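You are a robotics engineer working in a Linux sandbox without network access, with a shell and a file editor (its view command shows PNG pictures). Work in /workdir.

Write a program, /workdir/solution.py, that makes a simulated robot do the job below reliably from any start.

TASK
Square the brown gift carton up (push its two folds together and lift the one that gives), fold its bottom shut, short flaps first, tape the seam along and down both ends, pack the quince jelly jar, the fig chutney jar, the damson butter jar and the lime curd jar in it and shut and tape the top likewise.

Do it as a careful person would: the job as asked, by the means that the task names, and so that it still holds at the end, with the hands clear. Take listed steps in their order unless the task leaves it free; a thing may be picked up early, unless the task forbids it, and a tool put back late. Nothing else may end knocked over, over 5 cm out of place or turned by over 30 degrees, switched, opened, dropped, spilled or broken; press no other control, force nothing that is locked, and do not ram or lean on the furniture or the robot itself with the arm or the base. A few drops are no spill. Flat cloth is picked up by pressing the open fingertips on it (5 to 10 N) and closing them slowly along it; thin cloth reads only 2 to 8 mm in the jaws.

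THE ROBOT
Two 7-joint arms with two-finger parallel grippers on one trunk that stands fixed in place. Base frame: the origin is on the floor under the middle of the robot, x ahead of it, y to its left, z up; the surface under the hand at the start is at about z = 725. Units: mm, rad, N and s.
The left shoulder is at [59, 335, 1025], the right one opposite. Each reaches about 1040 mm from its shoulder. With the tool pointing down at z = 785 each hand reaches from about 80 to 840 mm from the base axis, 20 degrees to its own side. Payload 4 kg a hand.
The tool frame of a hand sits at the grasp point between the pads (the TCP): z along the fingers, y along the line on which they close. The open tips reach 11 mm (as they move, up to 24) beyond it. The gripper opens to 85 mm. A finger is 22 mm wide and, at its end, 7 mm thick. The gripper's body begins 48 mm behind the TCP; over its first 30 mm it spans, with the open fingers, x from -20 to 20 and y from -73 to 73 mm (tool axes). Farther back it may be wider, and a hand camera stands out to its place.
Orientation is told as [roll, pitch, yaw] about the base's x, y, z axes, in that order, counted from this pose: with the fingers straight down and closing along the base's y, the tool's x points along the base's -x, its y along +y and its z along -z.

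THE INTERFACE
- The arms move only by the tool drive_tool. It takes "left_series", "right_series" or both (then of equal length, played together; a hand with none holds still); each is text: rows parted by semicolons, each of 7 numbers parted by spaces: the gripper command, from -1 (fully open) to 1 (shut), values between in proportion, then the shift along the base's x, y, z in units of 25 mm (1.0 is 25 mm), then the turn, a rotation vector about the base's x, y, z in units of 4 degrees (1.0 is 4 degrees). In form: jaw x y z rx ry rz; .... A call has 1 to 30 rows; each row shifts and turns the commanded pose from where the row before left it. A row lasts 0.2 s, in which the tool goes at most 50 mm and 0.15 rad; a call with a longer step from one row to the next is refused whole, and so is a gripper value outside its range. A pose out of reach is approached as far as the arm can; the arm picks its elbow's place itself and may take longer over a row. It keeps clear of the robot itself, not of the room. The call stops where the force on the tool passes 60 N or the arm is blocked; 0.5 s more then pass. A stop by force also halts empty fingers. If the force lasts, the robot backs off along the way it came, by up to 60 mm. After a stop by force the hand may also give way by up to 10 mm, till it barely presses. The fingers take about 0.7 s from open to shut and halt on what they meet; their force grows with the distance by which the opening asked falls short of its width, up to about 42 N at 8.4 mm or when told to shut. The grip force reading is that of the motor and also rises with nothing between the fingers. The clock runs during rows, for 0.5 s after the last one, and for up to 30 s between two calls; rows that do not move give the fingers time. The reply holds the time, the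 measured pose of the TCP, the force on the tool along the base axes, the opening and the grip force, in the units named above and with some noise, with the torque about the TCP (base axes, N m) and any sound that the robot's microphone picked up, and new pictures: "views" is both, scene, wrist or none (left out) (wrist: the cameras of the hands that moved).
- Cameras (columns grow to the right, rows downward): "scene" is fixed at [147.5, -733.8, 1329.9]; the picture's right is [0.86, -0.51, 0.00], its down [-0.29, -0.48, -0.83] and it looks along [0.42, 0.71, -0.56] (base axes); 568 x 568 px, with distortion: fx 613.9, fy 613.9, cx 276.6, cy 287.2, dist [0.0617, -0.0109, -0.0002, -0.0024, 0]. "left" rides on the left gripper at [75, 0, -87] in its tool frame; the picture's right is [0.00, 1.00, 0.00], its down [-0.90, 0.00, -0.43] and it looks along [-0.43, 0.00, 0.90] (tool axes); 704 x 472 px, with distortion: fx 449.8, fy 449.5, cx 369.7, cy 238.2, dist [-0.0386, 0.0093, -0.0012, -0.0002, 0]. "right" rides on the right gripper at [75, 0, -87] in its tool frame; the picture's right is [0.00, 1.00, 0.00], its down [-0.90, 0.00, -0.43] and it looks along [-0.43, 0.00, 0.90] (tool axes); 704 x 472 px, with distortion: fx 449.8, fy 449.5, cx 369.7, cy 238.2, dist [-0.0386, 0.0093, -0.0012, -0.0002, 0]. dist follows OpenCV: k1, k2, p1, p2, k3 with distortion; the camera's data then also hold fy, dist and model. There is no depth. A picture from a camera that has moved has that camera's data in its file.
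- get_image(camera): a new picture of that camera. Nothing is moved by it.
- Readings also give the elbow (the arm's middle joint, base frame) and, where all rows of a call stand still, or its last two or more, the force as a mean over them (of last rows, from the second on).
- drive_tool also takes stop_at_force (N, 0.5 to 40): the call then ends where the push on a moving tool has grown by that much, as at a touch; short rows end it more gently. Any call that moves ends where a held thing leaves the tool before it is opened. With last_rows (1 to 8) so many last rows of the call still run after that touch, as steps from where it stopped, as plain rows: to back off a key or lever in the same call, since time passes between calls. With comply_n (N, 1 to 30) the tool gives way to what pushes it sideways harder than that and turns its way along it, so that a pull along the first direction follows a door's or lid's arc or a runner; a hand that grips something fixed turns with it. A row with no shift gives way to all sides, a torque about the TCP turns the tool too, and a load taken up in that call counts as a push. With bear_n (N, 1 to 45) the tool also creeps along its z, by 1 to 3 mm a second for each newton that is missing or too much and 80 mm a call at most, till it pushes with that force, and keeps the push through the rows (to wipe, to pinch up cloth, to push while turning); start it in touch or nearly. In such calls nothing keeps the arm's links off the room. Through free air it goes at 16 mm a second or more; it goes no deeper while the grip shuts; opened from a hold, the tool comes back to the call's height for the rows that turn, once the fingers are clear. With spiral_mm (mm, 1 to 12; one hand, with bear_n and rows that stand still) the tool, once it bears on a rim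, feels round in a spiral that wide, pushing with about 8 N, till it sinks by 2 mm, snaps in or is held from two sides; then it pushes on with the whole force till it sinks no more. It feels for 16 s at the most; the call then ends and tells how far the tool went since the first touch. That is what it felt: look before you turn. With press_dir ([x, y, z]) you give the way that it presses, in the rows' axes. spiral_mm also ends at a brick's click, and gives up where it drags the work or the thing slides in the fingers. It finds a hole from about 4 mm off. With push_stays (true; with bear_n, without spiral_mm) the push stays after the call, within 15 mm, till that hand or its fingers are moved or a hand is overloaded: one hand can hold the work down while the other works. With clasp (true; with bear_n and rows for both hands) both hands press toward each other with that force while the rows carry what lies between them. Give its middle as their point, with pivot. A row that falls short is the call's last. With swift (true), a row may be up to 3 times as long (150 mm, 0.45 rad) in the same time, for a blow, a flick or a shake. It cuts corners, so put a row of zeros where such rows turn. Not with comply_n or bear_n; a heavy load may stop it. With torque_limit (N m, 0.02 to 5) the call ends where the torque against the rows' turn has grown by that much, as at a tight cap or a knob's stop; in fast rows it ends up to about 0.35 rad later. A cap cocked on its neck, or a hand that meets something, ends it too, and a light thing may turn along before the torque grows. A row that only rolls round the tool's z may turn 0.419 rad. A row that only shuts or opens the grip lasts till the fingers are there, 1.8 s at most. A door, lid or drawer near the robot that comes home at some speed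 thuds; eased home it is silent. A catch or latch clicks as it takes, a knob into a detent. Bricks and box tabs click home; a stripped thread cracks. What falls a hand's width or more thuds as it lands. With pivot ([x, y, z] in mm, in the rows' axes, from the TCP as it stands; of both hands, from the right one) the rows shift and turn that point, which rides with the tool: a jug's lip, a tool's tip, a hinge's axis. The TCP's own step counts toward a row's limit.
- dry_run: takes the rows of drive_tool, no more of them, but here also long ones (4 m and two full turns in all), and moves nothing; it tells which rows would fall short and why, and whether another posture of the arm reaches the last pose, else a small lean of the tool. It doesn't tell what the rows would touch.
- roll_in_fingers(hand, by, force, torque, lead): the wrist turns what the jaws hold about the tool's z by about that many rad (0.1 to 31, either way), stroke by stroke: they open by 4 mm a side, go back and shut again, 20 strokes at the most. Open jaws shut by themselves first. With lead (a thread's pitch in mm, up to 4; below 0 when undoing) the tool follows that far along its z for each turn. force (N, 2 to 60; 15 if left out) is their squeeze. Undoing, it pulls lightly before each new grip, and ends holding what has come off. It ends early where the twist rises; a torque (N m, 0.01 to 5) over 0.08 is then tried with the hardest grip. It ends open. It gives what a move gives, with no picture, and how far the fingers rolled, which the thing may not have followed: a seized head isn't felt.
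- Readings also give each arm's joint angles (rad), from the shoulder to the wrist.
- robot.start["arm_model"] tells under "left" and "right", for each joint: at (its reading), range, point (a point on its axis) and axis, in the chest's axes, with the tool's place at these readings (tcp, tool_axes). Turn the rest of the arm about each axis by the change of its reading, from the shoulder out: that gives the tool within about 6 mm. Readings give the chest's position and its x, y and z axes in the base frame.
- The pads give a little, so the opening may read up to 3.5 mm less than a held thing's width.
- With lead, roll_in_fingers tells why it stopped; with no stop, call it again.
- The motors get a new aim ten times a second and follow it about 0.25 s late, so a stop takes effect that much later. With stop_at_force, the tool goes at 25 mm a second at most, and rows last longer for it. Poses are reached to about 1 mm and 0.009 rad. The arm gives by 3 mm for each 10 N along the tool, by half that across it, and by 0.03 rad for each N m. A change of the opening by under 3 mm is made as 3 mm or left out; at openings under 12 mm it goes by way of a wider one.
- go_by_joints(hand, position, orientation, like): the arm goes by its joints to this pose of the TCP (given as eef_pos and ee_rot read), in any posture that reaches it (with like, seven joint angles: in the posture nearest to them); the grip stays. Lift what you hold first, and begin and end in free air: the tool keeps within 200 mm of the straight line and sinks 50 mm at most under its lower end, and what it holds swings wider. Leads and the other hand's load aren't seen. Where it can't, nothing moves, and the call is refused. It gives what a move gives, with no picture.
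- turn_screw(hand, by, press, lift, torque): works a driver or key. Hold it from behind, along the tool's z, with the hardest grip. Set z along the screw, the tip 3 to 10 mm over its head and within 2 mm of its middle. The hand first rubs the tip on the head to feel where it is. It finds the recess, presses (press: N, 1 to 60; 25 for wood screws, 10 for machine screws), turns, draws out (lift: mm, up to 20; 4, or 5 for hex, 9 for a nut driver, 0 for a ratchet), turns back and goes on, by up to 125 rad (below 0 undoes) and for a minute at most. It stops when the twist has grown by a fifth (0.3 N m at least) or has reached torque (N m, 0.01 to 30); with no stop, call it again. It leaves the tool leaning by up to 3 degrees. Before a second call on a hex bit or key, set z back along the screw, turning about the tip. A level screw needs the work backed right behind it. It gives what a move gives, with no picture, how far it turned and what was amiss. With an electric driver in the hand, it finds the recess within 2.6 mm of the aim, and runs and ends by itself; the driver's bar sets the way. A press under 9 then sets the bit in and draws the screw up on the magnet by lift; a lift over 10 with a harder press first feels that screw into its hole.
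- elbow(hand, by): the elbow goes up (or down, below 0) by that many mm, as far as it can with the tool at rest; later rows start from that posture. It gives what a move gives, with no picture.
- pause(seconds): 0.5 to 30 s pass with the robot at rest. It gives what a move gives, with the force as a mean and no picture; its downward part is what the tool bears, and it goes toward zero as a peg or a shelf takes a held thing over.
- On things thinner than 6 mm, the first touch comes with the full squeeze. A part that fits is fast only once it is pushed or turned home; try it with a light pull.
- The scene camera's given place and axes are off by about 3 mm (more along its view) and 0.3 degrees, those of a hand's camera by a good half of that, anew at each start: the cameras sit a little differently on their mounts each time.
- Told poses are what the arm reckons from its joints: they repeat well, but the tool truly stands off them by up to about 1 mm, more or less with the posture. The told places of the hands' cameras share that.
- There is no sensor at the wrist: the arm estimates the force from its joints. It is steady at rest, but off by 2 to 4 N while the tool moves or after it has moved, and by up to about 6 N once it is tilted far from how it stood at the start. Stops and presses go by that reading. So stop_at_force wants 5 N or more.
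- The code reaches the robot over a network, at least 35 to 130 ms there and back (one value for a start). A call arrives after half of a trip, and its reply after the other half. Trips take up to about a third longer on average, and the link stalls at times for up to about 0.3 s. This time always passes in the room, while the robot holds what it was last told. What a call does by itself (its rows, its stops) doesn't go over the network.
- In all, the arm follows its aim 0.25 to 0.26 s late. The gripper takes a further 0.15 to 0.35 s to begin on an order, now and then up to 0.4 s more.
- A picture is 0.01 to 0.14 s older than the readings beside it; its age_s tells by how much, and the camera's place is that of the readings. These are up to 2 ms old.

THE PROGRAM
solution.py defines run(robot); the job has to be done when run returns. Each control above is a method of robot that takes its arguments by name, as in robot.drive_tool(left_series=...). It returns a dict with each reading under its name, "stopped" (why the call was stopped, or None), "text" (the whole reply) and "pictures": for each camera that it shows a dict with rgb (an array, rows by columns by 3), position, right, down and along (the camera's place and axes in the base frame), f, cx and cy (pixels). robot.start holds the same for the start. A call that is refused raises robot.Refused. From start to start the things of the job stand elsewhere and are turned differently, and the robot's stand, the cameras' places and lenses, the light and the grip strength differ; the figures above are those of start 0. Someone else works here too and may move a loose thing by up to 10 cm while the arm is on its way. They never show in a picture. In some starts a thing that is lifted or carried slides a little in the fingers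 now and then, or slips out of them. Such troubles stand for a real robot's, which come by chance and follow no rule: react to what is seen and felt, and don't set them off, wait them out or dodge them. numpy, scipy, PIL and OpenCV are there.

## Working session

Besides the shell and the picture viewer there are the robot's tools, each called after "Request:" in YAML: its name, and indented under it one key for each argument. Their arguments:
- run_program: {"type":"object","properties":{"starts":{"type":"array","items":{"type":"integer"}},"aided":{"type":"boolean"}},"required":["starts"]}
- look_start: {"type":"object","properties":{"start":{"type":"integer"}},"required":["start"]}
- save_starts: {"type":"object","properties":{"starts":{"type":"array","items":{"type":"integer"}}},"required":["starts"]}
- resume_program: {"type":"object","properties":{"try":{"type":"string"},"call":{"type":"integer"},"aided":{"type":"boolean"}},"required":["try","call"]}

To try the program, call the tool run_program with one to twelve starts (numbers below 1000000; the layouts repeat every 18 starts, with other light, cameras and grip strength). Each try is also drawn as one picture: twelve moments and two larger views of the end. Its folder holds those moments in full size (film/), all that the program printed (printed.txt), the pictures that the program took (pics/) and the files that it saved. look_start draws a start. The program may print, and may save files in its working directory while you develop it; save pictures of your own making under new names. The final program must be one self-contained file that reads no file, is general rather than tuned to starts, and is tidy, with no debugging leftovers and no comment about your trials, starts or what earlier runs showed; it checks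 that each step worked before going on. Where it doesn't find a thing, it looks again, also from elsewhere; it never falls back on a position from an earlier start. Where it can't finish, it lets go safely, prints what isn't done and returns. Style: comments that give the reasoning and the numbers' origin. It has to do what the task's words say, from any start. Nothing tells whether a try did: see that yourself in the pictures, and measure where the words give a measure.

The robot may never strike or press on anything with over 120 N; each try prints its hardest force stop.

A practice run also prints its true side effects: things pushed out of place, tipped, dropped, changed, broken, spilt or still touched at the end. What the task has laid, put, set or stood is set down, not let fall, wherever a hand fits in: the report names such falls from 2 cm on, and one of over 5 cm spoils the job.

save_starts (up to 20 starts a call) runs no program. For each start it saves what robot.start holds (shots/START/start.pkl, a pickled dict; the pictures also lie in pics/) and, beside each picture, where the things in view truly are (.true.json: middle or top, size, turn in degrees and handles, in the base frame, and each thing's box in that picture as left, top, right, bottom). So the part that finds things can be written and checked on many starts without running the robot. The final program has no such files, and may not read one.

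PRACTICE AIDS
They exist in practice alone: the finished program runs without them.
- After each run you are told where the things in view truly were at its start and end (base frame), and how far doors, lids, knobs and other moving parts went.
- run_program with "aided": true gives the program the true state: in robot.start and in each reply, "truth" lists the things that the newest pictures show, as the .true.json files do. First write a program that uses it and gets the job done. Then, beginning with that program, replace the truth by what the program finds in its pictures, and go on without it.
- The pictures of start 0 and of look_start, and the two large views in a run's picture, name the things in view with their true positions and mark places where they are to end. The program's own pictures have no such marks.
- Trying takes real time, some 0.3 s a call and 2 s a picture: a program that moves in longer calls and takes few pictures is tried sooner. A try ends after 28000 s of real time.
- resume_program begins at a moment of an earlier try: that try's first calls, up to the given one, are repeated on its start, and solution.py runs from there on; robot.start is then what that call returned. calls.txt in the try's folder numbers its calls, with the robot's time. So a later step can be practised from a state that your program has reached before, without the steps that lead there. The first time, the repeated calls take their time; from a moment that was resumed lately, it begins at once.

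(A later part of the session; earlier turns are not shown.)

```bash
cd /workdir && sed -n 1,430p src/e_steps.py
```

```text
# ---------------------------------------------------------------- the steps


def on_flap(box, outward, along, angle, axes):
    """Waypoint of shut fingers that fold a flap inward by angle, touching its outer face.

    The flap's crease lies toward outward from the box's middle. The fingers start near the
    flap's end and work toward its middle as it goes down, where it no longer slips off them.
    """
    crease = outward * (HALF_LENGTH if outward[0] else HALF_WIDTH) + along
    up_flap = UP * cos(angle) - outward * sin(angle)
    face = UP * sin(angle) + outward * cos(angle)
    stand_off = BOARD / 2 + 11 * abs(axes[:, 0] @ face)  # an edge of the fingertips touches first
    point = crease + up_flap * (61 - 18 * sin(max(angle, 0))) + face * stand_off
    return box.waypoint(point, axes, tip(0), SHUT)


def shifted(waypoint, by):
    return (waypoint[0] + by, *waypoint[1:])


def holding_gun(part, at, axes, hold=HOLD):
    """The waypoint that brings a part of the gun to a point, with the gun turned to these axes."""
    return at + axes @ (hold.point - part), axes @ hold.axes


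def rolled_up(gun, share, hold=HOLD):
    """The gun on its way from its side (share 0) to nearly upright (1), its heel on the table.

    Lifted flat, its head would twist it out of the pads; upright, they bear it squarely.
    The heel slides to where the handle rises clear of the carton and the wrist has room.
    """
    heel = gun.at(*HEEL)
    heel += share * (np.clip(heel, (540, -660, 0), (680, -490, np.inf)) - heel)
    axes = (turn(UP, gun.yaw + (-35 - gun.yaw) * share) @ turn(EY, 25 * share ** 2)
            @ turn(EX, 75 * share))
    return holding_gun(HEEL, heel + UP * 12 * np.hypot(*axes[2, :2]), axes, hold)


def gun_route(gun):
    """From the heel's last touch to beside the station, within the reach of the wrist."""
    return [(rolled_up(gun, 1)[0] + 130 * UP, turn(UP, -30) @ turn(EY, 45) @ turn(EX, 90) @ HOLD.axes),
            (vec(500, -420, 1050), turn(EY, 65) @ turn(EX, 90) @ HOLD.axes)]


def leant(waypoint, toward, degrees):
    """The wrist leant by up to 30 degrees, and the hand raised so that its lower finger clears the table."""
    p, axes, opening = waypoint
    if degrees <= 0 or not np.any(toward[:2]):
        return waypoint
    degrees = min(degrees, 30)
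    return p + 0.4 * degrees * UP, turn(unit(np.cross(UP, toward)), degrees) @ axes, opening


def way_round(gun, clearing, swing, *goals):
    """Frames of a fallen gun: out from behind the carton, away from the leaflet, and round."""
    (x, y, z), middle = gun.origin, at_height(clearing, gun.origin[2])
    y = min(y, middle[1])
    corners = [gun, *(Frame(p, gun.yaw) for p in ((x, y, z), (middle[0], y, z), middle)),
               Frame(middle, gun.yaw + swing), *goals]
    return [between(a, b, share) for a, b in zip(corners, corners[1:]) for share in (0.25, 0.5, 0.75, 1)]


CLASP_DEPTH = 60  # below the box's upper end


def clasp(side, place, roll, slope, squeeze=4.5):
    """Waypoint of a hand whose fingers slope down at a long wall, one edge of their tips on it."""
    edge = 1 if slope >= 0 else -1
    spin = turn(EY, roll)
    point = vec(0, side * (73.3 - 0.85 * abs(sin(slope)) - squeeze), 11 * edge)
    return place.waypoint(spin @ point, spin @ leaning(side, 90 - slope, 90 * side), tip(edge, 50), 50)


def between(a, b, share):
    return Frame(a.origin + (b.origin - a.origin) * share, a.yaw + wrap(b.yaw - a.yaw) * share)


def astride(box, angle, opening=50):
    """Waypoint of the left hand with the left long flap between its jaws. The outer finger
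    folds the flap, so that in the end one finger stands on each long flap."""
    radius = 60 - 13 * sin(max(angle, 0))
    point = (-58, HALF_WIDTH - radius * sin(angle) + BOARD / 2 * cos(angle) - 25,
             radius * cos(angle) + BOARD / 2 * sin(angle))
    return box.waypoint(point, turn(EY, -10) @ DOWN, tip(1, 50), opening)


class Job:
    """The steps. Each looks first at how things stand, so it can be tried again."""

    def __init__(self, robot):
        self.arms = Arms(robot)
        self.eyes = Eyes(self.arms)
        self.gun = self.tray = self.carton = None  # where each was last seen
        self.flat_place = self.station = None
        self.gun_place = None  # where the gun belongs, while it is away from there
        self.hold, self.no_slide = HOLD, None
        self.stages = [UPRIGHT]  # how the flaps of the carton's upper end may stand
        self.pushed = self.lifted = self.turned = False  # what has been begun with the carton
        self.strays = []  # jars that have slipped out of the hand and cannot be taken as they are
        self.put_down = None  # frees a hand of what it carries, should a step go wrong

    def rest(self, left, right):
        self.arms.rest("right", right)
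        self.arms.rest("left", left)

    def let_go(self):
        """After trouble: set down what is carried, and lift both hands clear."""
        put_down, self.put_down = self.put_down, None
        if put_down:
            with suppress(Trouble):
                put_down()
        for hand in HANDS:
            with suppress(Trouble):
                self.arms.grip(hand, min(OPEN, self.arms.width(hand) + 15))
                if self.arms.aim[hand][0][2] < 1000:
                    self.arms.withdraw(hand, 50)
                    self.arms.go(hand, (at_height(self.arms.aim[hand][0], 1040), None))

    def survey(self):
        """Find the tray and the gun, and choose the working places between them."""
        self.rest(90, -270)
        self.tray = self.eyes.tray(vec(500, 110, 0))
        self.gun = self.eyes.calibrate(vec(480, -520, 0))
        # Within this patch both arms reach the folds.
        places = [Frame((x, y, TABLE), 0) for x in range(490, 551, 5) for y in range(-310, -79, 3)]
        self.flat_place = max(places, key=lambda place: min(self.room_for_flat(place), 20)
                              - 0.05 * flat_distance(place.origin, (500, -215))).origin
        # The hands need some 45 mm beside each long wall.
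        beside_gun, beside_tray = self.gun.at(*HUB)[1] + 52 + 125, self.tray.outline[:, 1].min() - 115
        y = min(max(-200, beside_gun), beside_tray)
        # Any nearer, and the right elbow cannot bend enough to take the gun down the near wall.
        self.station = vec(478 + 0.5 * (y + 200), y, TABLE)
        self.carton = Frame(self.flat_place, 0)

    def room_for_flat(self, flat):
        """The least gap between the things around and the flat carton with a hand at each fold."""
        tall = [(*jar[:2], JAR_RADIUS) for jar in self.tray.jars.values()]
        tall += [(*self.gun.at(x, y)[:2], radius) for x, y, radius in GUN_DISCS]
        every = tall + [(x, y, 0) for x, y in self.tray.outline]

        def gap(discs, half_size):
            discs = np.array(discs)
            beyond = np.abs((discs[:, :2] - flat.origin[:2]) @ flat.axes[:2, :2]) - half_size
            return np.min(np.linalg.norm(np.maximum(beyond, 0), axis=1)
                          + np.minimum(beyond.max(axis=1), 0) - discs[:, 2])

        # The carton itself, the fingertips, and the fingers' wider links above them.
        return min(gap(every, (HALF_TUBE, HALF_FLAT)), gap(every, (10, HALF_FLAT + 31)),
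                   gap(tall, (47, HALF_FLAT + 44)))

    # ---- squaring up

    def square_up(self):
        if self.pushed:
            with suppress(Trouble):  # the try before may have opened it after all
                return self.look_at_tube(detours=())
        self.line_up()
        self.push_folds()
        self.look_at_tube()

    def look_at_tube(self, detours=DETOURS):
        self.rest(90, -90)
        self.carton = self.eyes.tube(self.carton.origin, detours)
        return self.carton

    def line_up(self):
        """Slide the flat carton to where each hand has one of its folds on its own side."""
        for _ in range(7):
            self.rest(90, -90)
            flat = self.carton = self.eyes.flat(self.carton.origin)
            miss = flat_distance(self.flat_place, flat.origin)
            if abs(flat.yaw) < 6 and (miss < 5 or miss < 20 and self.room_for_flat(flat) > 5):
                return
            self.slide(flat)
        raise Trouble("the flat carton does not slide into place")

    def slide(self, flat):
        """Two fingertips pressed on the carton drag it: they grip it better than the table does."""
        arms = self.arms
        swing = np.clip(-flat.yaw, -48, 48)
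        start = Frame(flat.origin, -swing / 2)
        across = flat.axes.T @ start.axes[:, 1]
        spread = 1 / max(abs(across[0]) / (HALF_TUBE - 22), abs(across[1]) / (HALF_FLAT - 25))

        def finger(side, place, height):
            return place.waypoint((0, side * spread, height), leaning(side, 15, 90 * side), tip(-1), SHUT)

        arms.both(finger, [(start, 200), (start, 30)])
        arms.both(finger, [(start, 14)], step=5, rest=2)
        for hand in HANDS:
            if arms.press(hand, 7, depth=14, unloaded=arms.force(hand)[2]) < 4:
                raise Trouble("the fingers do not feel the flat carton")
        depth = {SIDE[hand]: arms.aim[hand][0][2] - finger(SIDE[hand], start, 0)[0][2] for hand in HANDS}
        # Lying far askew, it first goes to the middle, so that its corners swing clear.
        askew = abs(flat.yaw) > 35
        goal = vec(455, *self.flat_place[1:]) if abs(flat.yaw) > 48 else self.flat_place
        stages = [(Frame(flat.origin + (goal - flat.origin) * min(1, t * (2 if askew else 1)),
                         start.yaw + swing * (max(0, 2 * t - 1) if askew else t)),)
                  for t in np.linspace(0, 1, 9)[1:]]
        arms.both(lambda side, place: finger(side, place, depth[side]), stages, step=10, swing=0.06)
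        arms.both(finger, [(*stages[-1], 200)])
        self.carton = Frame(goal, flat.yaw + swing)

    def push_folds(self):
        """Push the two folds together, lift the one that gives, and bend the creases well over."""
        arms, flat = self.arms, self.carton
        height = {1: 0.0, -1: 0.0}

        def at_fold(side, inward, lift):
            point = (0, side * (HALF_FLAT - inward), height[side] + lift[side < 0])
            return flat.waypoint(point, leaning(side, 6, 90 * side), tip(1), SHUT)

        def above_table(hand, edge):
            p, axes = arms.pose(hand)
            return (p + axes @ tip(edge))[2] - TABLE

        # The folds are 7 mm thick, so each hand feels for the table to get its height right.
        arms.both(at_fold, [(-7, (200, 200)), (-7, (30, 30))])
        arms.both(at_fold, [(-7, (12, 12))], step=6)
        arms.both(at_fold, [(-7, (0.5, 0.5))], step=3, rest=2)
        table = {SIDE[hand]: above_table(hand, -1) for hand in HANDS}
        if max(table.values()) > 3:
            raise Trouble("a finger came down on something beside the fold")
        # The left fold is met at its middle, the right one a little higher, so the left gives.
        wanted = {1: table[1] + 3.5, -1: table[-1] + 5.4}
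        height.update(wanted)
        for _ in range(3):
            arms.both(at_fold, [(-3, (0, 0))], rest=1)
            errors = {SIDE[hand]: wanted[SIDE[hand]] - above_table(hand, 1) for hand in HANDS}
            if max(map(abs, errors.values())) < 0.4:
                break
            for side in errors:
                height[side] += 0.7 * errors[side]
        arms.both(at_fold, [(6, (0, 0))], step=2, rest=2)
        height.update(wanted)
        flat_span, self.pushed = arms.span(), True
        # The arms give about 1 mm a newton, and the fold gives at 15 to 30 N. It then opens by
        # the 20 degrees that these heights allow, which brings the hands 7 mm nearer.
        lifting = [(6, (20, 0)), (12, (20, 0)), (16, (32, 8))]
        arms.both(at_fold, lifting, step=2, rest=2)
        for inward in (20, 24, 28, 32):
            arms.both(at_fold, [(inward, (44, 16))], step=3, rest=2)
            if arms.span() < flat_span - 5:
                break

        def opened(side, corner, rise, left_lean, right_lean, squeeze):
            """The lower crease stays on the table, the short wall beside it rises by rise, and
            the corners at the fingers are open by corner."""
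            wall, slope = (FLAT_LONG, corner - rise) if side > 0 else (FLAT_SHORT, rise)
            lean = left_lean if side > 0 else right_lean
            point = (0, HALF_FLAT - FLAT_LONG + side * (wall * cos(slope) - squeeze),
                     max(4 + wall * sin(slope), table[side] + 1.5 + 22 * sin(lean)))
            return flat.waypoint(point, leaning(side, lean, 90 * side), tip(1), SHUT)

        stages = np.array([(40, 21, 12, 12, 9), (60, 33, 18, 18, 2), (90, 53, 25, 25, -2),
                           (110, 66, 35, 35, -2), (125, 78, 40, 40, -2), (100, 75, 32, 32, -2),
                           (80, 72, 28, 22, -2), (60, 58, 25, 15, -2), (45, 45, 25, 15, -8)], float)
        arms.both(opened, stages[:1], step=8, rest=1)
        if arms.span() > flat_span - 8:
            arms.both(at_fold, [*lifting[::-1], (6, (0, 0)), (-7, (0, 0))], step=5)
            raise Trouble("neither fold gives")
        for before, stage in zip(stages, stages[1:]):
            # While its spring holds it between the fingers, it is eased to where the left elbow
            # will have room for taking its flap.
            if stage[0] >= 100:
                flat = self.carton = Frame(flat.origin - EY * np.clip(flat.origin[1] + 140, 0, 20), flat.yaw)
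            arms.both(opened, np.linspace(before, stage, 5)[1:], step=8, rest=1)
        arms.move(**{hand: [(arms.aim[hand][0] + flat.axes @ vec(0, SIDE[hand] * out, up), None)
                            for out, up in ((22, 25), (40, 220))] for hand in HANDS})

    def stand_up(self):
        """Take the lying tube by a bottom flap, bend it square, and stand it bottom up."""
        arms = self.arms
        if self.lifted:
            with suppress(Trouble):  # it may have come to stand after all
                return self.look_at_box("bottom", detours=())
        tube = self.look_at_tube()
        arms.rest("right", -90)
        # The level hand comes from the left front: straight from the front is the robot's trunk.
        axes = turn(UP, -45) @ turn(EY, -90) @ turn(UP, 90) @ DOWN
        pinch = vec(-WALL / 2 - 45, -10, 0)
        take = tube.waypoint(pinch, axes, opening=60)
        back = tube.axes @ vec(-60, 0, 0)
        # Between level and upright the hand swings 35 degrees to the left. The straight way leads
        # through the stretched wrist, from which it may come out wound up to its stop.
        halfway = turn(UP, 35) @ turn(EY, 45) @ axes
        arms.go("left", (vec(470, -120, 1040), halfway, 60), shifted(take, back + 140 * UP), shifted(take, back))
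        if arms.go("left", take, stop_at_force=15) or not 2 < arms.grip("left", SHUT) < 6:
            raise Trouble("the left hand missed the flap")

        def upright(crease, yaw):
            """The pinched flap straight up, the middle of its crease at this point."""
            return Frame(crease, yaw).waypoint(turn(EY, 90) @ (pinch + WALL / 2 * EX), turn(EY, 90) @ axes)

        def set_down():
            down = upright(at_height(self.station, CREASES["bottom"]) + HALF_WIDTH * EY, 90)
            arms.go("left", shifted(down, 75 * UP), shifted(down, 25 * UP), carrying=["left"])
            arms.go("left", shifted(down, -1 * UP), step=4, stop_at_force=12)
            arms.grip("left", 40)
            arms.shift("left", -60 * down[1][:, 2] + 30 * UP)
            self.carton = Frame(self.station, 0)

        def let_wall_go():
            arms.grip("right", 40)
            arms.withdraw("right", 80)
            arms.go("right", (REST["right"] + vec(0, -50, 20), yawed(-90)))

        # It hangs clear of the jars and the gun, with its far wall in the left hand.
        crease = vec(530, -230, CREASES["bottom"] + 75)
        self.lifted = True
        arms.go("left", (at_height(take[0], 1000), None), (vec(470, -210, 1060), halfway),
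                upright(crease + 30 * UP, 35), upright(crease, 0), carrying=["left"])

        def near_wall(corner):
            point = crease + vec(-FLAT_SHORT * sin(corner) - BOARD, FLAT_SHORT * cos(corner) - 60, 45)
            return point, leaning(-1, 30, -90)

        self.put_down = lambda: (let_wall_go(), set_down())
        # Hanging, it takes the angle that its creases have kept: some 60 degrees.
        for corner in max(tube.corner, 60) - 4 + vec(0, 14, -14):
            point, slant = near_wall(corner)
            arms.go("right", (point - 80 * slant[:, 2], slant, 55))
            if not arms.go("right", (point, slant), stop_at_force=10) and 2 < arms.grip("right", SHUT) < 6:
                break
            arms.grip("right", 55)
            arms.withdraw("right", 80)
        else:
            raise Trouble("the right hand missed the flap")
        # The creases spring back by some 50 degrees, so they are bent that far beyond square.
        arms.go("right", *map(near_wall, np.linspace(corner, 137, 9)[1:]), step=15, carrying=HANDS)
        arms.wait(3)
        arms.go("right", *map(near_wall, np.linspace(137, 92, 6)[1:]), step=15, carrying=HANDS)
        let_wall_go()
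        self.put_down = None
        set_down()
        self.look_at_box("bottom")

    def look_at_box(self, end, left=0, detours=DETOURS):
        self.rest(left, -90)
        self.carton = self.eyes.box(self.carton.origin, end, self.stages, detours)
        return self.carton

    def box_at_station(self, end, left=0):
        """Look at the standing carton. Only near the station do the hands reach all round it,
        so from anywhere else they slide it back there."""
        for _ in range(3):
            box = self.look_at_box(end, left=left)
            if flat_distance(box.origin, self.station) < 30 and abs(box.yaw) < 10:
                return box
            self.rest(90, -90)
            start = self.clasp_box()
            goal = Frame(at_height(self.station, start.origin[2]), 0)
            self.arms.both(clasp, [(between(start, goal, t), 0, 45) for t in np.linspace(0, 1, 6)], step=8)
            self.arms.both(clasp, [(goal, 0, 45, -60), (Frame(goal.at(0, 0, 220), 0), 0, 45, -80)])
            self.carton = goal
        raise Trouble("the carton does not slide to its station")

    # ---- shutting an end

    def shut(self, end):
        self.tidy_gun()
        box = self.box_at_station(end)
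        if box.stage not in (AJAR, CLOSED):
            self.stages = STAGES
            self.fold(end)
        elif self.eyes.is_taped(box):
            return
        else:
            self.arms.rest("right", -180)
            self.arms.go("left", shifted(astride(box, 85), 120 * UP), shifted(astride(box, 85), 50 * UP), rest=1)
            unloaded = self.arms.force("left")[2]
            self.arms.go("left", astride(box, 85), step=5, rest=1)
            self.hold_seam(unloaded)
        self.stages = [AJAR, CLOSED]
        self.carton = self.eyes.held_box(box, end)
        self.take_gun()
        self.roll_tape()
        self.put_gun_back()
        self.arms.rest("left", 90)
        self.tidy_gun()
        if not self.eyes.is_taped(self.look_at_box(end, left=90)):
            raise Trouble("the tape does not run all the way")

    def hold_seam(self, unloaded):
        """The flaps' springs take up to 9 N; the rest keeps the box from sliding under the gun."""
        if self.arms.press("left", 13, depth=21, unloaded=unloaded) < 8:
            raise Trouble("the left hand does not feel the long flaps")

    def fold(self, end):
        """Fold the short flaps, then the long ones. The left hand ends holding the seam shut."""
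        arms, box = self.arms, self.carton
        arms.rest("right", -180)

        def short_flap(side, angle, lift=0):
            axes = turn(EY, -10 * side) @ yawed(90 * side - 90)
            return shifted(on_flap(box, -side * EX, 0, angle, axes), lift * UP)

        # Held 15 degrees past flat for a while, they stay more than half shut.
        arms.both(short_flap, [(-22, 80), (-22, -3)])
        arms.both(short_flap, [(angle, -3) for angle in range(0, 106, 15)], step=12)
        arms.wait(6)
        arms.both(short_flap, [(80,), (60,), (40, 10)], step=15)

        # The left hand's open fingers keep both down while the right long flap comes over.
        left_start, right_start = (min(int(angle), -7) - 18 for angle in box.flaps[1::2])  # outside of them
        slant = leaning(-1, 28, 90)
        right_flap = [on_flap(box, -EY, 35 * EX, angle, slant) for angle in (*range(right_start, 85, 12), 91)]
        outside = box.axes @ vec(0, -20, 0)
        arms.go("right", (box.at(60, -20, 125), box.axes @ leaning(-1, 15, 180)),
                (box.at(60, -170, 150), None), shifted(right_flap[0], outside + 80 * UP),
                shifted(right_flap[0], outside))
        keep = [box.waypoint((0, 32, height), leaning(1, 15, 270), tip(1, OPEN), OPEN) for height in (116, 56, -12)]
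        arms.go("left", (box.at(-60, 20, 125), box.axes @ leaning(1, 15, 0)),
                (box.at(-30, 70, 140), box.axes @ leaning(1, 15, 90), OPEN),
                (None, box.axes @ leaning(1, 15, 180)), *keep[:2])
        arms.go("left", keep[2], step=10)
        unloaded = arms.force("right")[2]
        arms.go("right", *right_flap, step=8, rest=1)
        # Folding the last flap takes some 5 N sideways, which only this press holds the box against.
        if arms.press("right", 19, depth=16, unloaded=unloaded) < 12:
            raise Trouble("the right hand does not feel its long flap")

        arms.withdraw("left", 110)
        over = shifted(astride(box, left_start, 76), box.axes @ vec(0, 10, 0))
        arms.go("left", (box.at(-60, 160, 130), box.axes @ yawed(180), 76), (None, box.axes @ yawed(90)),
                (None, over[1]), shifted(over, 70 * UP), over, rest=1)
        unloaded = arms.force("left")[2]
        arms.go("left", *(astride(box, angle) for angle in (*range(left_start + 14, 80, 14), 85)), step=12, rest=1)
```

```bash
cd /workdir && sed -n 430,900p src/e_steps.py; cat src/f_run.py
```

```text
        arms.go("left", *(astride(box, angle) for angle in (*range(left_start + 14, 80, 14), 85)), step=12, rest=1)
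        self.hold_seam(unloaded)
        arms.withdraw("right", 110)
        arms.go("right", (box.at(110, -150, 190), None), (None, yawed(-180)))

    # ---- the tape gun

    def look_at_gun(self):
        self.arms.rest("right", -180)
        self.gun = self.eyes.gun(self.gun.origin)
        return self.gun

    def with_room(self, waypoint):
        """Over a fallen gun the hand leans away from the carton, which it clears upright from 85 mm
        on, and toward its shoulder, from which the wrist (310 mm behind the TCP) reaches 715 mm."""
        p, box, half = waypoint[0], self.carton, vec(HALF_LENGTH, HALF_WIDTH, np.inf)
        beside = (p - box.origin) @ box.axes
        away = box.axes @ (beside - np.clip(beside, -half, half))
        waypoint = leant(waypoint, away, (85 - np.linalg.norm(away)) / 1.5)
        out = p - 310 * waypoint[1][:, 2] - RIGHT_SHOULDER
        return leant(waypoint, -out, np.degrees((np.hypot(*out[:2]) - np.sqrt(715 ** 2 - out[2] ** 2)) / 310))

    def grip_gun(self, hold, width=22):
        """Shut the right hand on the gun just seen, where it is so wide (more, if held askew)."""
        arms, take = self.arms, self.gun.waypoint(*hold, opening=width + 27)
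        # The wrist turns the way that keeps it within its range of yaws.
        yaw = wrap(heading(-take[1][:, 0]) + 135) - 135
        above = at_height(take[0], 1000)
        arms.go("right", *map(self.with_room, [(above, yawed((yaw - 180) / 2), None), (above, *take[1:])]))
        if (arms.go("right", *map(self.with_room, [shifted(take, 60 * UP), take]), stop_at_force=15)
                or not -4 < arms.grip("right", SHUT) - width < 10):
            raise Trouble("the right hand missed the gun")

    def leave_gun(self):
        self.arms.grip("right", 50)
        self.arms.shift("right", 200 * UP)

    def tidy_gun(self):
        """A gun that has slipped out of the hand is slid back to its place, right side up."""
        place = self.gun_place
        # Between carton, leaflet and table's edge there is room here for its 310 mm to turn round.
        # At this yaw the wrist that turns it up is neither too near the shoulder nor too far.
        clearing = Frame((490, self.station[1] - 260, GUN_HEIGHT), 27)
        for _ in range(8 if place else 0):
            gun = self.look_at_gun()
            goal = place if gun.side > 0 else clearing
            if gun.side == 0:
                self.lay_gun_down(clearing.origin - 50 * EY)
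            elif flat_distance(gun.origin, goal.origin) > 20 or abs(wrap(gun.yaw - goal.yaw)) > 10:
                self.slide_gun(clearing.origin, goal)
            elif gun.side < 0:
                self.turn_gun_up()
            else:
                self.gun_place = None
                return
        if place:
            raise Trouble("the gun does not get back to its place")

    def slide_gun(self, clearing, goal):
        gun = self.gun
        swing = np.clip(wrap(goal.yaw - gun.yaw), -90, 90)
        # Either way round, the jaws fit the handle: take the one that leaves the wrist most room.
        hold = Hold(vec(-70, -17 * gun.side, 0), yawed(180 * (-45 < wrap(gun.yaw + swing / 2) < 135)))
        self.grip_gun(hold)
        way = way_round(gun, clearing, swing, *[goal] * int(abs(swing) < 90))
        self.arms.go("right", *(self.with_room(frame.waypoint(*hold)) for frame in way), step=12, swing=0.08)
        self.leave_gun()
        self.gun = way[-1]

    def lay_gun_down(self, clearing):
        """Lift a gun that stands on edge by its tape roll, and tip it over toward its plate.

        The pads keep above the boss on the hub, and the hand slants toward the handle, so that
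        its camera keeps clear of the raised roller.
        """
        arms, gun = self.arms, self.gun
        slant = turn(EY, min(gun.pitch, 5))
        hold = Hold(slant @ (38 * UP), slant @ yawed(180 * (gun.yaw > -90)))
        self.grip_gun(hold, width=58)
        way = way_round(gun, clearing, -gun.yaw)
        tilt = turn(EX, 50) @ turn(EY, -gun.pitch)
        tipped = way[-1].waypoint(tilt @ hold.point + 5 * UP, tilt @ hold.axes)
        arms.go("right", *(self.with_room(shifted(frame.waypoint(*hold), 80 * UP)) for frame in (gun, *way)),
                shifted(tipped, 60 * UP), tipped, step=15, swing=0.1, carrying=["right"])
        arms.grip("right", OPEN)
        arms.withdraw("right", 100)
        arms.go("right", (at_height(clearing, 1040), hold.axes))
        self.gun = way[-1]

    def turn_gun_up(self):
        """Roll the overturned gun over the rim of its tape, till it is a third past the balance.

        Let go, it then settles on its right side. The handle is raised and the hand is slanted
        toward its end, so that the wrist stays above the table.
        """
        arms, gun = self.arms, self.gun
        hold, middle = Hold(vec(-80, 17, -4), turn(EY, -35) @ yawed(180)), HUB * (1, -1, 0)

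        def rolled(share):
            axes = gun.axes @ turn(EY, 26 * share) @ turn(EX, 126 * share)
            height = TABLE + 52 * np.hypot(*axes[:2, 2]) + 27 * abs(axes[2, 2])
            return holding_gun(middle, at_height(gun.at(*middle), height), axes, hold)

        self.grip_gun(hold)
        arms.go("right", *map(rolled, np.linspace(0, 1, 13)[1:]), swing=0.08)
        arms.grip("right", OPEN)
        arms.shift("right", gun.axes @ vec(-40, -90, 0), step=10)
        arms.shift("right", 150 * UP)
        arms.go("right", (at_height(gun.origin, 1040), yawed(-180)))

    def take_gun(self):
        """Take the gun by its handle, roll it upright, and lift it."""
        gun = self.gun = self.gun_place = self.eyes.gun(self.look_at_gun().origin, height=980)
        self.grip_gun(HOLD)
        # The gun still lies flat, so whatever this first picture shows is the camera's own error.
        self.hold, self.no_slide = HOLD, self.eyes.slide()
        self.put_down = self.put_gun_back
        self.arms.go("right", *(rolled_up(gun, share) for share in np.linspace(0, 1, 11)[1:]),
                     *gun_route(gun), swing=0.08, carrying=["right"])

    def check_hold(self):
        slide = self.eyes.slide() - self.no_slide
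        if abs(slide[0]) > 25 or abs(slide[2]) > 12:
            raise Trouble("the gun has slid too far in the fingers")
        self.hold = slid(*slide)

    def put_gun_back(self):
        arms, gun = self.arms, self.gun_place
        self.put_down = None
        if arms.width("right") < 15:  # it has fallen out
            return
        route = gun_route(gun)
        if arms.aim["right"][0][1] > route[-1][0][1] + 20:  # at the carton: lift off it first
            arms.go("right", (at_height(arms.aim["right"][0], self.carton.origin[2] + 242), None), carrying=["right"])
            arms.withdraw("left", 100)
            arms.go("right", (vec(450, -400, 1130), route[-1][1]), swing=0.1, carrying=["right"])
        hold = self.hold._replace(axes=HOLD.axes)  # the table takes the sag out again
        arms.go("right", *route[::-1], swing=0.1, carrying=["right"])
        # A heel that meets the table early tells how far the gun has slid out of the hand.
        down = rolled_up(gun, 1, hold)
        arms.go("right", shifted(down, 60 * UP), swing=0.1, rest=2, carrying=["right"])
        arms.press("right", 5, depth=50, unloaded=arms.force("right")[2], step=5)
        early = arms.aim["right"][0][2] - down[0][2]
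        if early > 12:
            hold = hold._replace(point=hold.point - EX * min(early / sin(25), 85))
            arms.go("right", shifted(rolled_up(gun, 1, hold), 20 * UP), carrying=["right"])
        arms.go("right", *(rolled_up(gun, share, hold) for share in np.linspace(1, 0, 11)), step=12, swing=0.08)
        self.leave_gun()

    def roll_tape(self):
        """Up the far wall, along the seam, down the near wall, and cut."""
        arms = self.arms
        top = Frame(self.carton.at(0, 0, BOARD / 2), self.carton.yaw)

        def roller(x, z, pitch):
            return holding_gun(ROLLER, top.at(x, 0, z), top.axes @ turn(EY, pitch) @ turn(EX, 90), self.hold)

        def roll(*stages, step=5):
            arms.go("right", *(roller(*stage) for stage in stages), step=step, rest=1, carrying=["right"])

        self.check_hold()
        start = roller(130, 60, 100)
        arms.go("right", shifted(start, -100 * EY), start, carrying=["right"])
        self.check_hold()
        arms.go("right", roller(130, -43, 104), roller(122, -43, 104), step=20, rest=2, carrying=["right"])
        # The tape takes from about 3 N on, which is 0.6 N m at the end of the gun.
        unloaded, weight, firm, sink = arms.torque("right")[1], arms.force("right")[2], 0, 0
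        for x in range(113, 91, -3):
            roll((x, -43, 104))
            firm += unloaded - arms.torque("right")[1] > 0.6
            if unloaded - arms.torque("right")[1] > 0.95 or firm == 3:
                break
        for z in (-30, -18, -6):
            roll((x, z, 104), step=4)
        roll((104, -3, 102), (109, 2, 102), (108, 9, 102), (101, 14, 100), (93, 14, 95), (91, 10, 90), step=4)

        def along_seam(*stages):
            """The roller sinks or rises, within a few mm, so as to bear with 6 to 14 N."""
            nonlocal sink
            for x, z, pitch in stages:
                roll((x, z - sink, pitch), step=6)
                while arms.force("right")[2] - weight < 6 and sink < 7:
                    sink += 1.2
                    roll((x, z - sink, pitch))
                sink -= 1.2 * (arms.force("right")[2] - weight > 14)

        along_seam(*((x, 9, 90) for x in (91, 70, 48, 25)))

        # The tape now holds the seam, and the left hand makes way by moving to the box's edge.
        aside = top.waypoint((-65, 50, 1), leaning(1, 40, 0), vec(0, 7, 24), SHUT)
        arms.go("left", (arms.aim["left"][0] + 60 * UP, None), shifted(aside, vec(0, 20, 56)), aside, rest=1)
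        arms.press("left", 12, depth=18, unloaded=arms.force("left")[2])

        along_seam((0, 8.5, 75), (-25, 7, 60), (-50, 5.5, 50), (-75, 5.5, 35), (-90, 5, 20))
        # Pressed against the corner the level gun would wedge, so it goes round it through the air.
        roll((-97, 7, 20), (-104, 12, 20), (-113, 8, 20), (-116, -2, 20), (-116, -10, 20), step=4)

        def push():
            """The roller is 0.1 m below the hand, so the torque tells of the push as the force does."""
            return (arms.torque("right")[1] / 0.1 - arms.force("right")[0]) / 2

        x, unloaded = -113, push()
        for z in (-10, -25, -38):
            roll((x, z, 20))
            while push() - unloaded < 6 and x < -96:
                x += 1.5
                roll((x, z, 20))
        # Tipped forward, the gun sets its blade on the tape.
        arms.sounds.clear()
        roll((-125, -38, 20), (-125, -35, 40), (-120, -28, 55), (-120, -28, 70), step=8)
        for x in np.arange(x - 15, x, 3):
            if "snap" in arms.sounds:
                break
            roll((x, -28, 70), step=3)
        roll((-135, -25, 70), step=15)

    # ---- turning over and packing

    def clasp_box(self):
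        """Take the long walls between both hands' fingertips, near the box's centre of weight."""
        arms, box = self.arms, self.carton
        held = Frame(box.at(0, 0, -CLASP_DEPTH), box.yaw)
        arms.both(clasp, [(Frame(held.at(0, 0, 200), box.yaw), 0, 45, -80), (held, 0, 45, -60), (held, 0, 45, -8)],
                  rest=1)
        unloaded = arms.force("left")[1] - arms.force("right")[1]
        arms.both(clasp, [(held, 0, 45)], step=4, rest=1)
        if arms.force("left")[1] - arms.force("right")[1] - unloaded < 8:
            raise Trouble("the hands do not feel the box between them")
        return held

    def turn_over(self):
        """Roll the box end over end between both hands."""
        arms = self.arms
        if self.turned:
            with suppress(Trouble):  # it may have come to stand on its bottom after all
                return self.look_at_box("top", detours=())
        self.stages = [CLOSED]
        box = self.look_at_box("bottom", left=90)
        self.rest(90, -90)
        start = self.clasp_box()
        self.turned, self.stages = True, [UPRIGHT]
        lifted, aloft = Frame(start.at(0, 0, 70), box.yaw), Frame((480, -150, 950), 0)
        over, down = (Frame(self.station + (CLASP_DEPTH + 1 + lift) * UP, 0) for lift in (72, 0))
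        shares = np.linspace(0, 1, 8)[1:]
        arms.both(clasp, [(lifted, 0, 45)] + [(between(lifted, aloft, t), 0, 45 * (1 - t)) for t in shares], step=15)
        arms.both(clasp, [(aloft, roll, 0) for roll in range(10, 181, 10)], swing=0.1)
        arms.both(clasp, [(between(aloft, over, t), 180, -55 * t) for t in shares], step=15)
        arms.both(clasp, [(down, 180, -55)], step=8)
        arms.both(clasp, [(down, 180, -55, -20), (Frame(down.at(0, 0, 220), 0), 180, -55, -35)])
        self.carton = down
        self.look_at_box("top", left=90)

    def spread_flaps(self):
        """Bend the long top flaps outward, so that a hand fits in."""
        arms = self.arms
        box = self.box_at_station("top", left=270)
        arms.rest("right", -270)

        def inside(side, angle, radius, lift=0):
            point = (0, side * (HALF_WIDTH + radius * sin(angle) - BOARD / 2 * cos(angle)),
                     radius * cos(angle) + BOARD / 2 * sin(angle) + lift)
            return box.waypoint(point, leaning(side, 30, 270 * side), tip(1, 50), 50)

        # Held at 68 degrees for a while, they spring back to about half of that.
        self.stages = [UPRIGHT, SPREAD]
        arms.both(inside, [(-20, 58, 90), (-20, 58)])
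        arms.both(inside, [(angle, 55) for angle in (0, 20, 35, 50, 68)], step=10)
        arms.wait(4)
        arms.both(inside, [(45, 56), (20, 58), (0, 60, 10), (0, 60, 120)], step=15)
        if max(self.look_at_box("top", left=270).flaps[1::2]) > -22:
            raise Trouble("the long flaps do not stay spread")

    def is_packed(self, name):
        """True if the jar stands in the carton, as the last view of the carton shows it."""
        jar = find_jar(self.eyes.view, name)
        return bool(jar) and np.all(np.abs((jar.origin - self.carton.origin) @ self.carton.axes)[:2]
                                    < (HALF_LENGTH - 20, HALF_WIDTH - 20))

    def pack(self, name):
        """True once the jar stands in the carton."""
        arms, jars = self.arms, self.tray.jars
        x, y, yaw = PACKING[name]
        box = self.box_at_station("top", left=yaw)
        if self.is_packed(name):
            return True
        arms.rest("right", -90)
        near, jar = jars.setdefault(name, self.tray.origin), None
        # Beside the carton's spread flap the hand only fits with its flat side toward it.
        take_yaw = yaw if near[1] - box.origin[1] > 235 else 270
        arms.rest("left", take_yaw)
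        with suppress(Trouble):
            jar = self.eyes.jar(name, near, take_yaw)
        if jar is None or jar.origin[1] - box.origin[1] < 140:
            self.bring_back(name, jar or self.eyes.fallen_jar(name, near))
            return False
        jars[name] = jar.origin

        def room(yaw):
            """How far the fingertips keep from the middles of the other jars; 42 mm is ample."""
            return min([42, *(flat_distance(Frame(jar.origin, yaw).at(0, 40 * side), other)
                              for other in jars.values() if other is not jar.origin for side in (1, -1))])

        take_yaw = max(range(max(take_yaw - 90, 0), min(take_yaw + 90, 270) + 1, 15),
                       key=lambda other: room(other) - 0.01 * abs(other - take_yaw))
        # The hand leans toward its camera, away from the flap behind it.
        turning = [turn(UP, angle) @ turn(EY, -8) @ DOWN for angle in np.linspace(take_yaw, yaw + box.yaw, 4)]
        take, axes = at_height(jar.origin, LID_HEIGHT - 13), turning[-1]
        arms.go("left", (take + 50 * UP, turning[0], 72))
        self.grip_jar(take)
        place = at_height(box.at(x, y), take[2] + BOARD)
        over = (at_height(box.origin, 990), turn(EX, -15) @ axes)
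        arms.go("left", *((at_height(take, 990), turned) for turned in turning), over,
                (at_height((box.origin + place) / 2, 900), axes), carrying=["left"])
        self.set_jar_down(place)
        arms.go("left", (place + 60 * UP, None), over)
        self.look_at_box("top", left=yaw)
        if not self.is_packed(name):
            raise Trouble(f"the {name} jar does not stand in the carton")
        del jars[name]
        return True

    def pack_strays(self):
        for name in self.strays:
            if not any(self.pack(name) for _ in range(5)):
                raise Trouble(f"the {name} jar does not come to stand in the tray")

    def bring_back(self, name, jar):
        """A stray jar first waits till the others are out of the hand's way."""
        spot = at_height(self.tray.origin, JAR_AXIS) + 35 * EY
        if name not in self.strays:
            self.strays.append(name)
            spot = jar.origin
        elif jar.origin[1] - self.carton.origin[1] < 200:
            self.fetch_jar(jar, spot)
        else:
            self.stand_jar_up(jar, spot + 3 * UP)
        self.tray.jars[name] = spot

    def fetch_jar(self, jar, spot):
        """Reach slantwise under the carton's flap, and take the jar by its sides or by its ends."""
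        arms, take = self.arms, at_height(jar.origin, JAR_AXIS)
        axes = turn(UP, 270 + min(wrap(jar.yaw, 90), 25)) @ turn(EY, -42) @ DOWN
        outside = take + 70 * EY + 40 * UP
        arms.go("left", (outside + 150 * UP, axes, OPEN), (outside, None))
        self.grip_jar(take)
        arms.go("left", (outside, None), carrying=["left"])
        self.set_jar_down(spot + 4 * UP)
        arms.withdraw("left", 100)

    def stand_jar_up(self, jar, spot):
        """Lay the jar on this spot with its lid toward the carton, and give it a quarter turn."""
        arms = self.arms
        # With its camera on the lid's side the hand ends that turn camera up.
        # The jaws square up a jar whose yaw the wrist cannot quite reach.
        yaw = np.clip((jar.yaw + 225) % 360 - 45, -20, 290)
        arms.rest("left", np.clip(yaw, 0, 270))
        take, axes = at_height(jar.origin, spot[2]), leaning(1, 15, yaw)
        arms.go("left", (take - 200 * axes[:, 2], axes, OPEN), (take - 50 * axes[:, 2], None))
        self.grip_jar(take)
        arms.go("left", (take + 70 * UP, None), *((spot + 70 * UP, turn(UP, angle) @ axes)
                                                  for angle in np.linspace(0, 90 - yaw, 4)), carrying=["left"])
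        self.set_jar_down(spot)
        arms.go("left", (spot - 6 * EY, leaning(1, -30, 90), 72))
        self.grip_jar(spot - 6 * EY)
        arms.go("left", (spot + 70 * UP, None), (None, leaning(1, 60, 90)), carrying=["left"])
        self.set_jar_down(spot + 9 * UP)
        arms.go("left", (spot + 120 * UP, None, OPEN), (spot + 240 * UP, yawed(90)))

    def grip_jar(self, take):
        """The jaws are asked for 5 mm less than the jar's width, which is a squeeze of some 30 N."""
        arms = self.arms
        if arms.go("left", (take, None), stop_at_force=12) or not 46 < arms.grip("left", 45) < 65:
            raise Trouble("the left hand missed the jar")

        def put_back(axes=arms.aim["left"][1]):
            if arms.width("left") > 46:
                arms.go("left", (at_height(arms.aim["left"][0], 990), None), (at_height(take, 990), axes))
                self.set_jar_down(take)

        self.put_down = put_back

    def set_jar_down(self, place):
        """Feeling for the last 25 mm, in case the jar has slid down in the fingers."""
        arms = self.arms
        arms.go("left", (place + 70 * UP, None), (place + 25 * UP, None), rest=2, carrying=["left"])
        arms.press("left", 6, depth=33, unloaded=arms.force("left")[2], step=3)
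        self.put_down = None
        arms.grip("left", arms.width("left") + 12)

def run(robot):
    job = Job(robot)
    steps = [("find the tray and the tape gun", job.survey),
             ("square the carton up", job.square_up),
             ("stand it bottom up", job.stand_up),
             ("shut and tape the bottom", partial(job.shut, "bottom")),
             ("turn the carton over", job.turn_over),
             ("spread its top flaps", job.spread_flaps),
             *((f"pack the {name} jar", partial(job.pack, name)) for name in JARS),
             ("pack any jar that has slipped and gone astray", job.pack_strays),
             ("shut and tape the top", partial(job.shut, "top"))]
    for number, (name, step) in enumerate(steps):
        for _ in range(6):
            try:
                step()
                break
            except Trouble as trouble:
                print(f"{name}: {trouble}")
                job.let_go()
        else:
            print("Not done:", "; ".join(name for name, _ in steps[number:]))
            return
    with suppress(Trouble):
        job.rest(0, 0)
    print("The carton is packed, shut and taped.")
```

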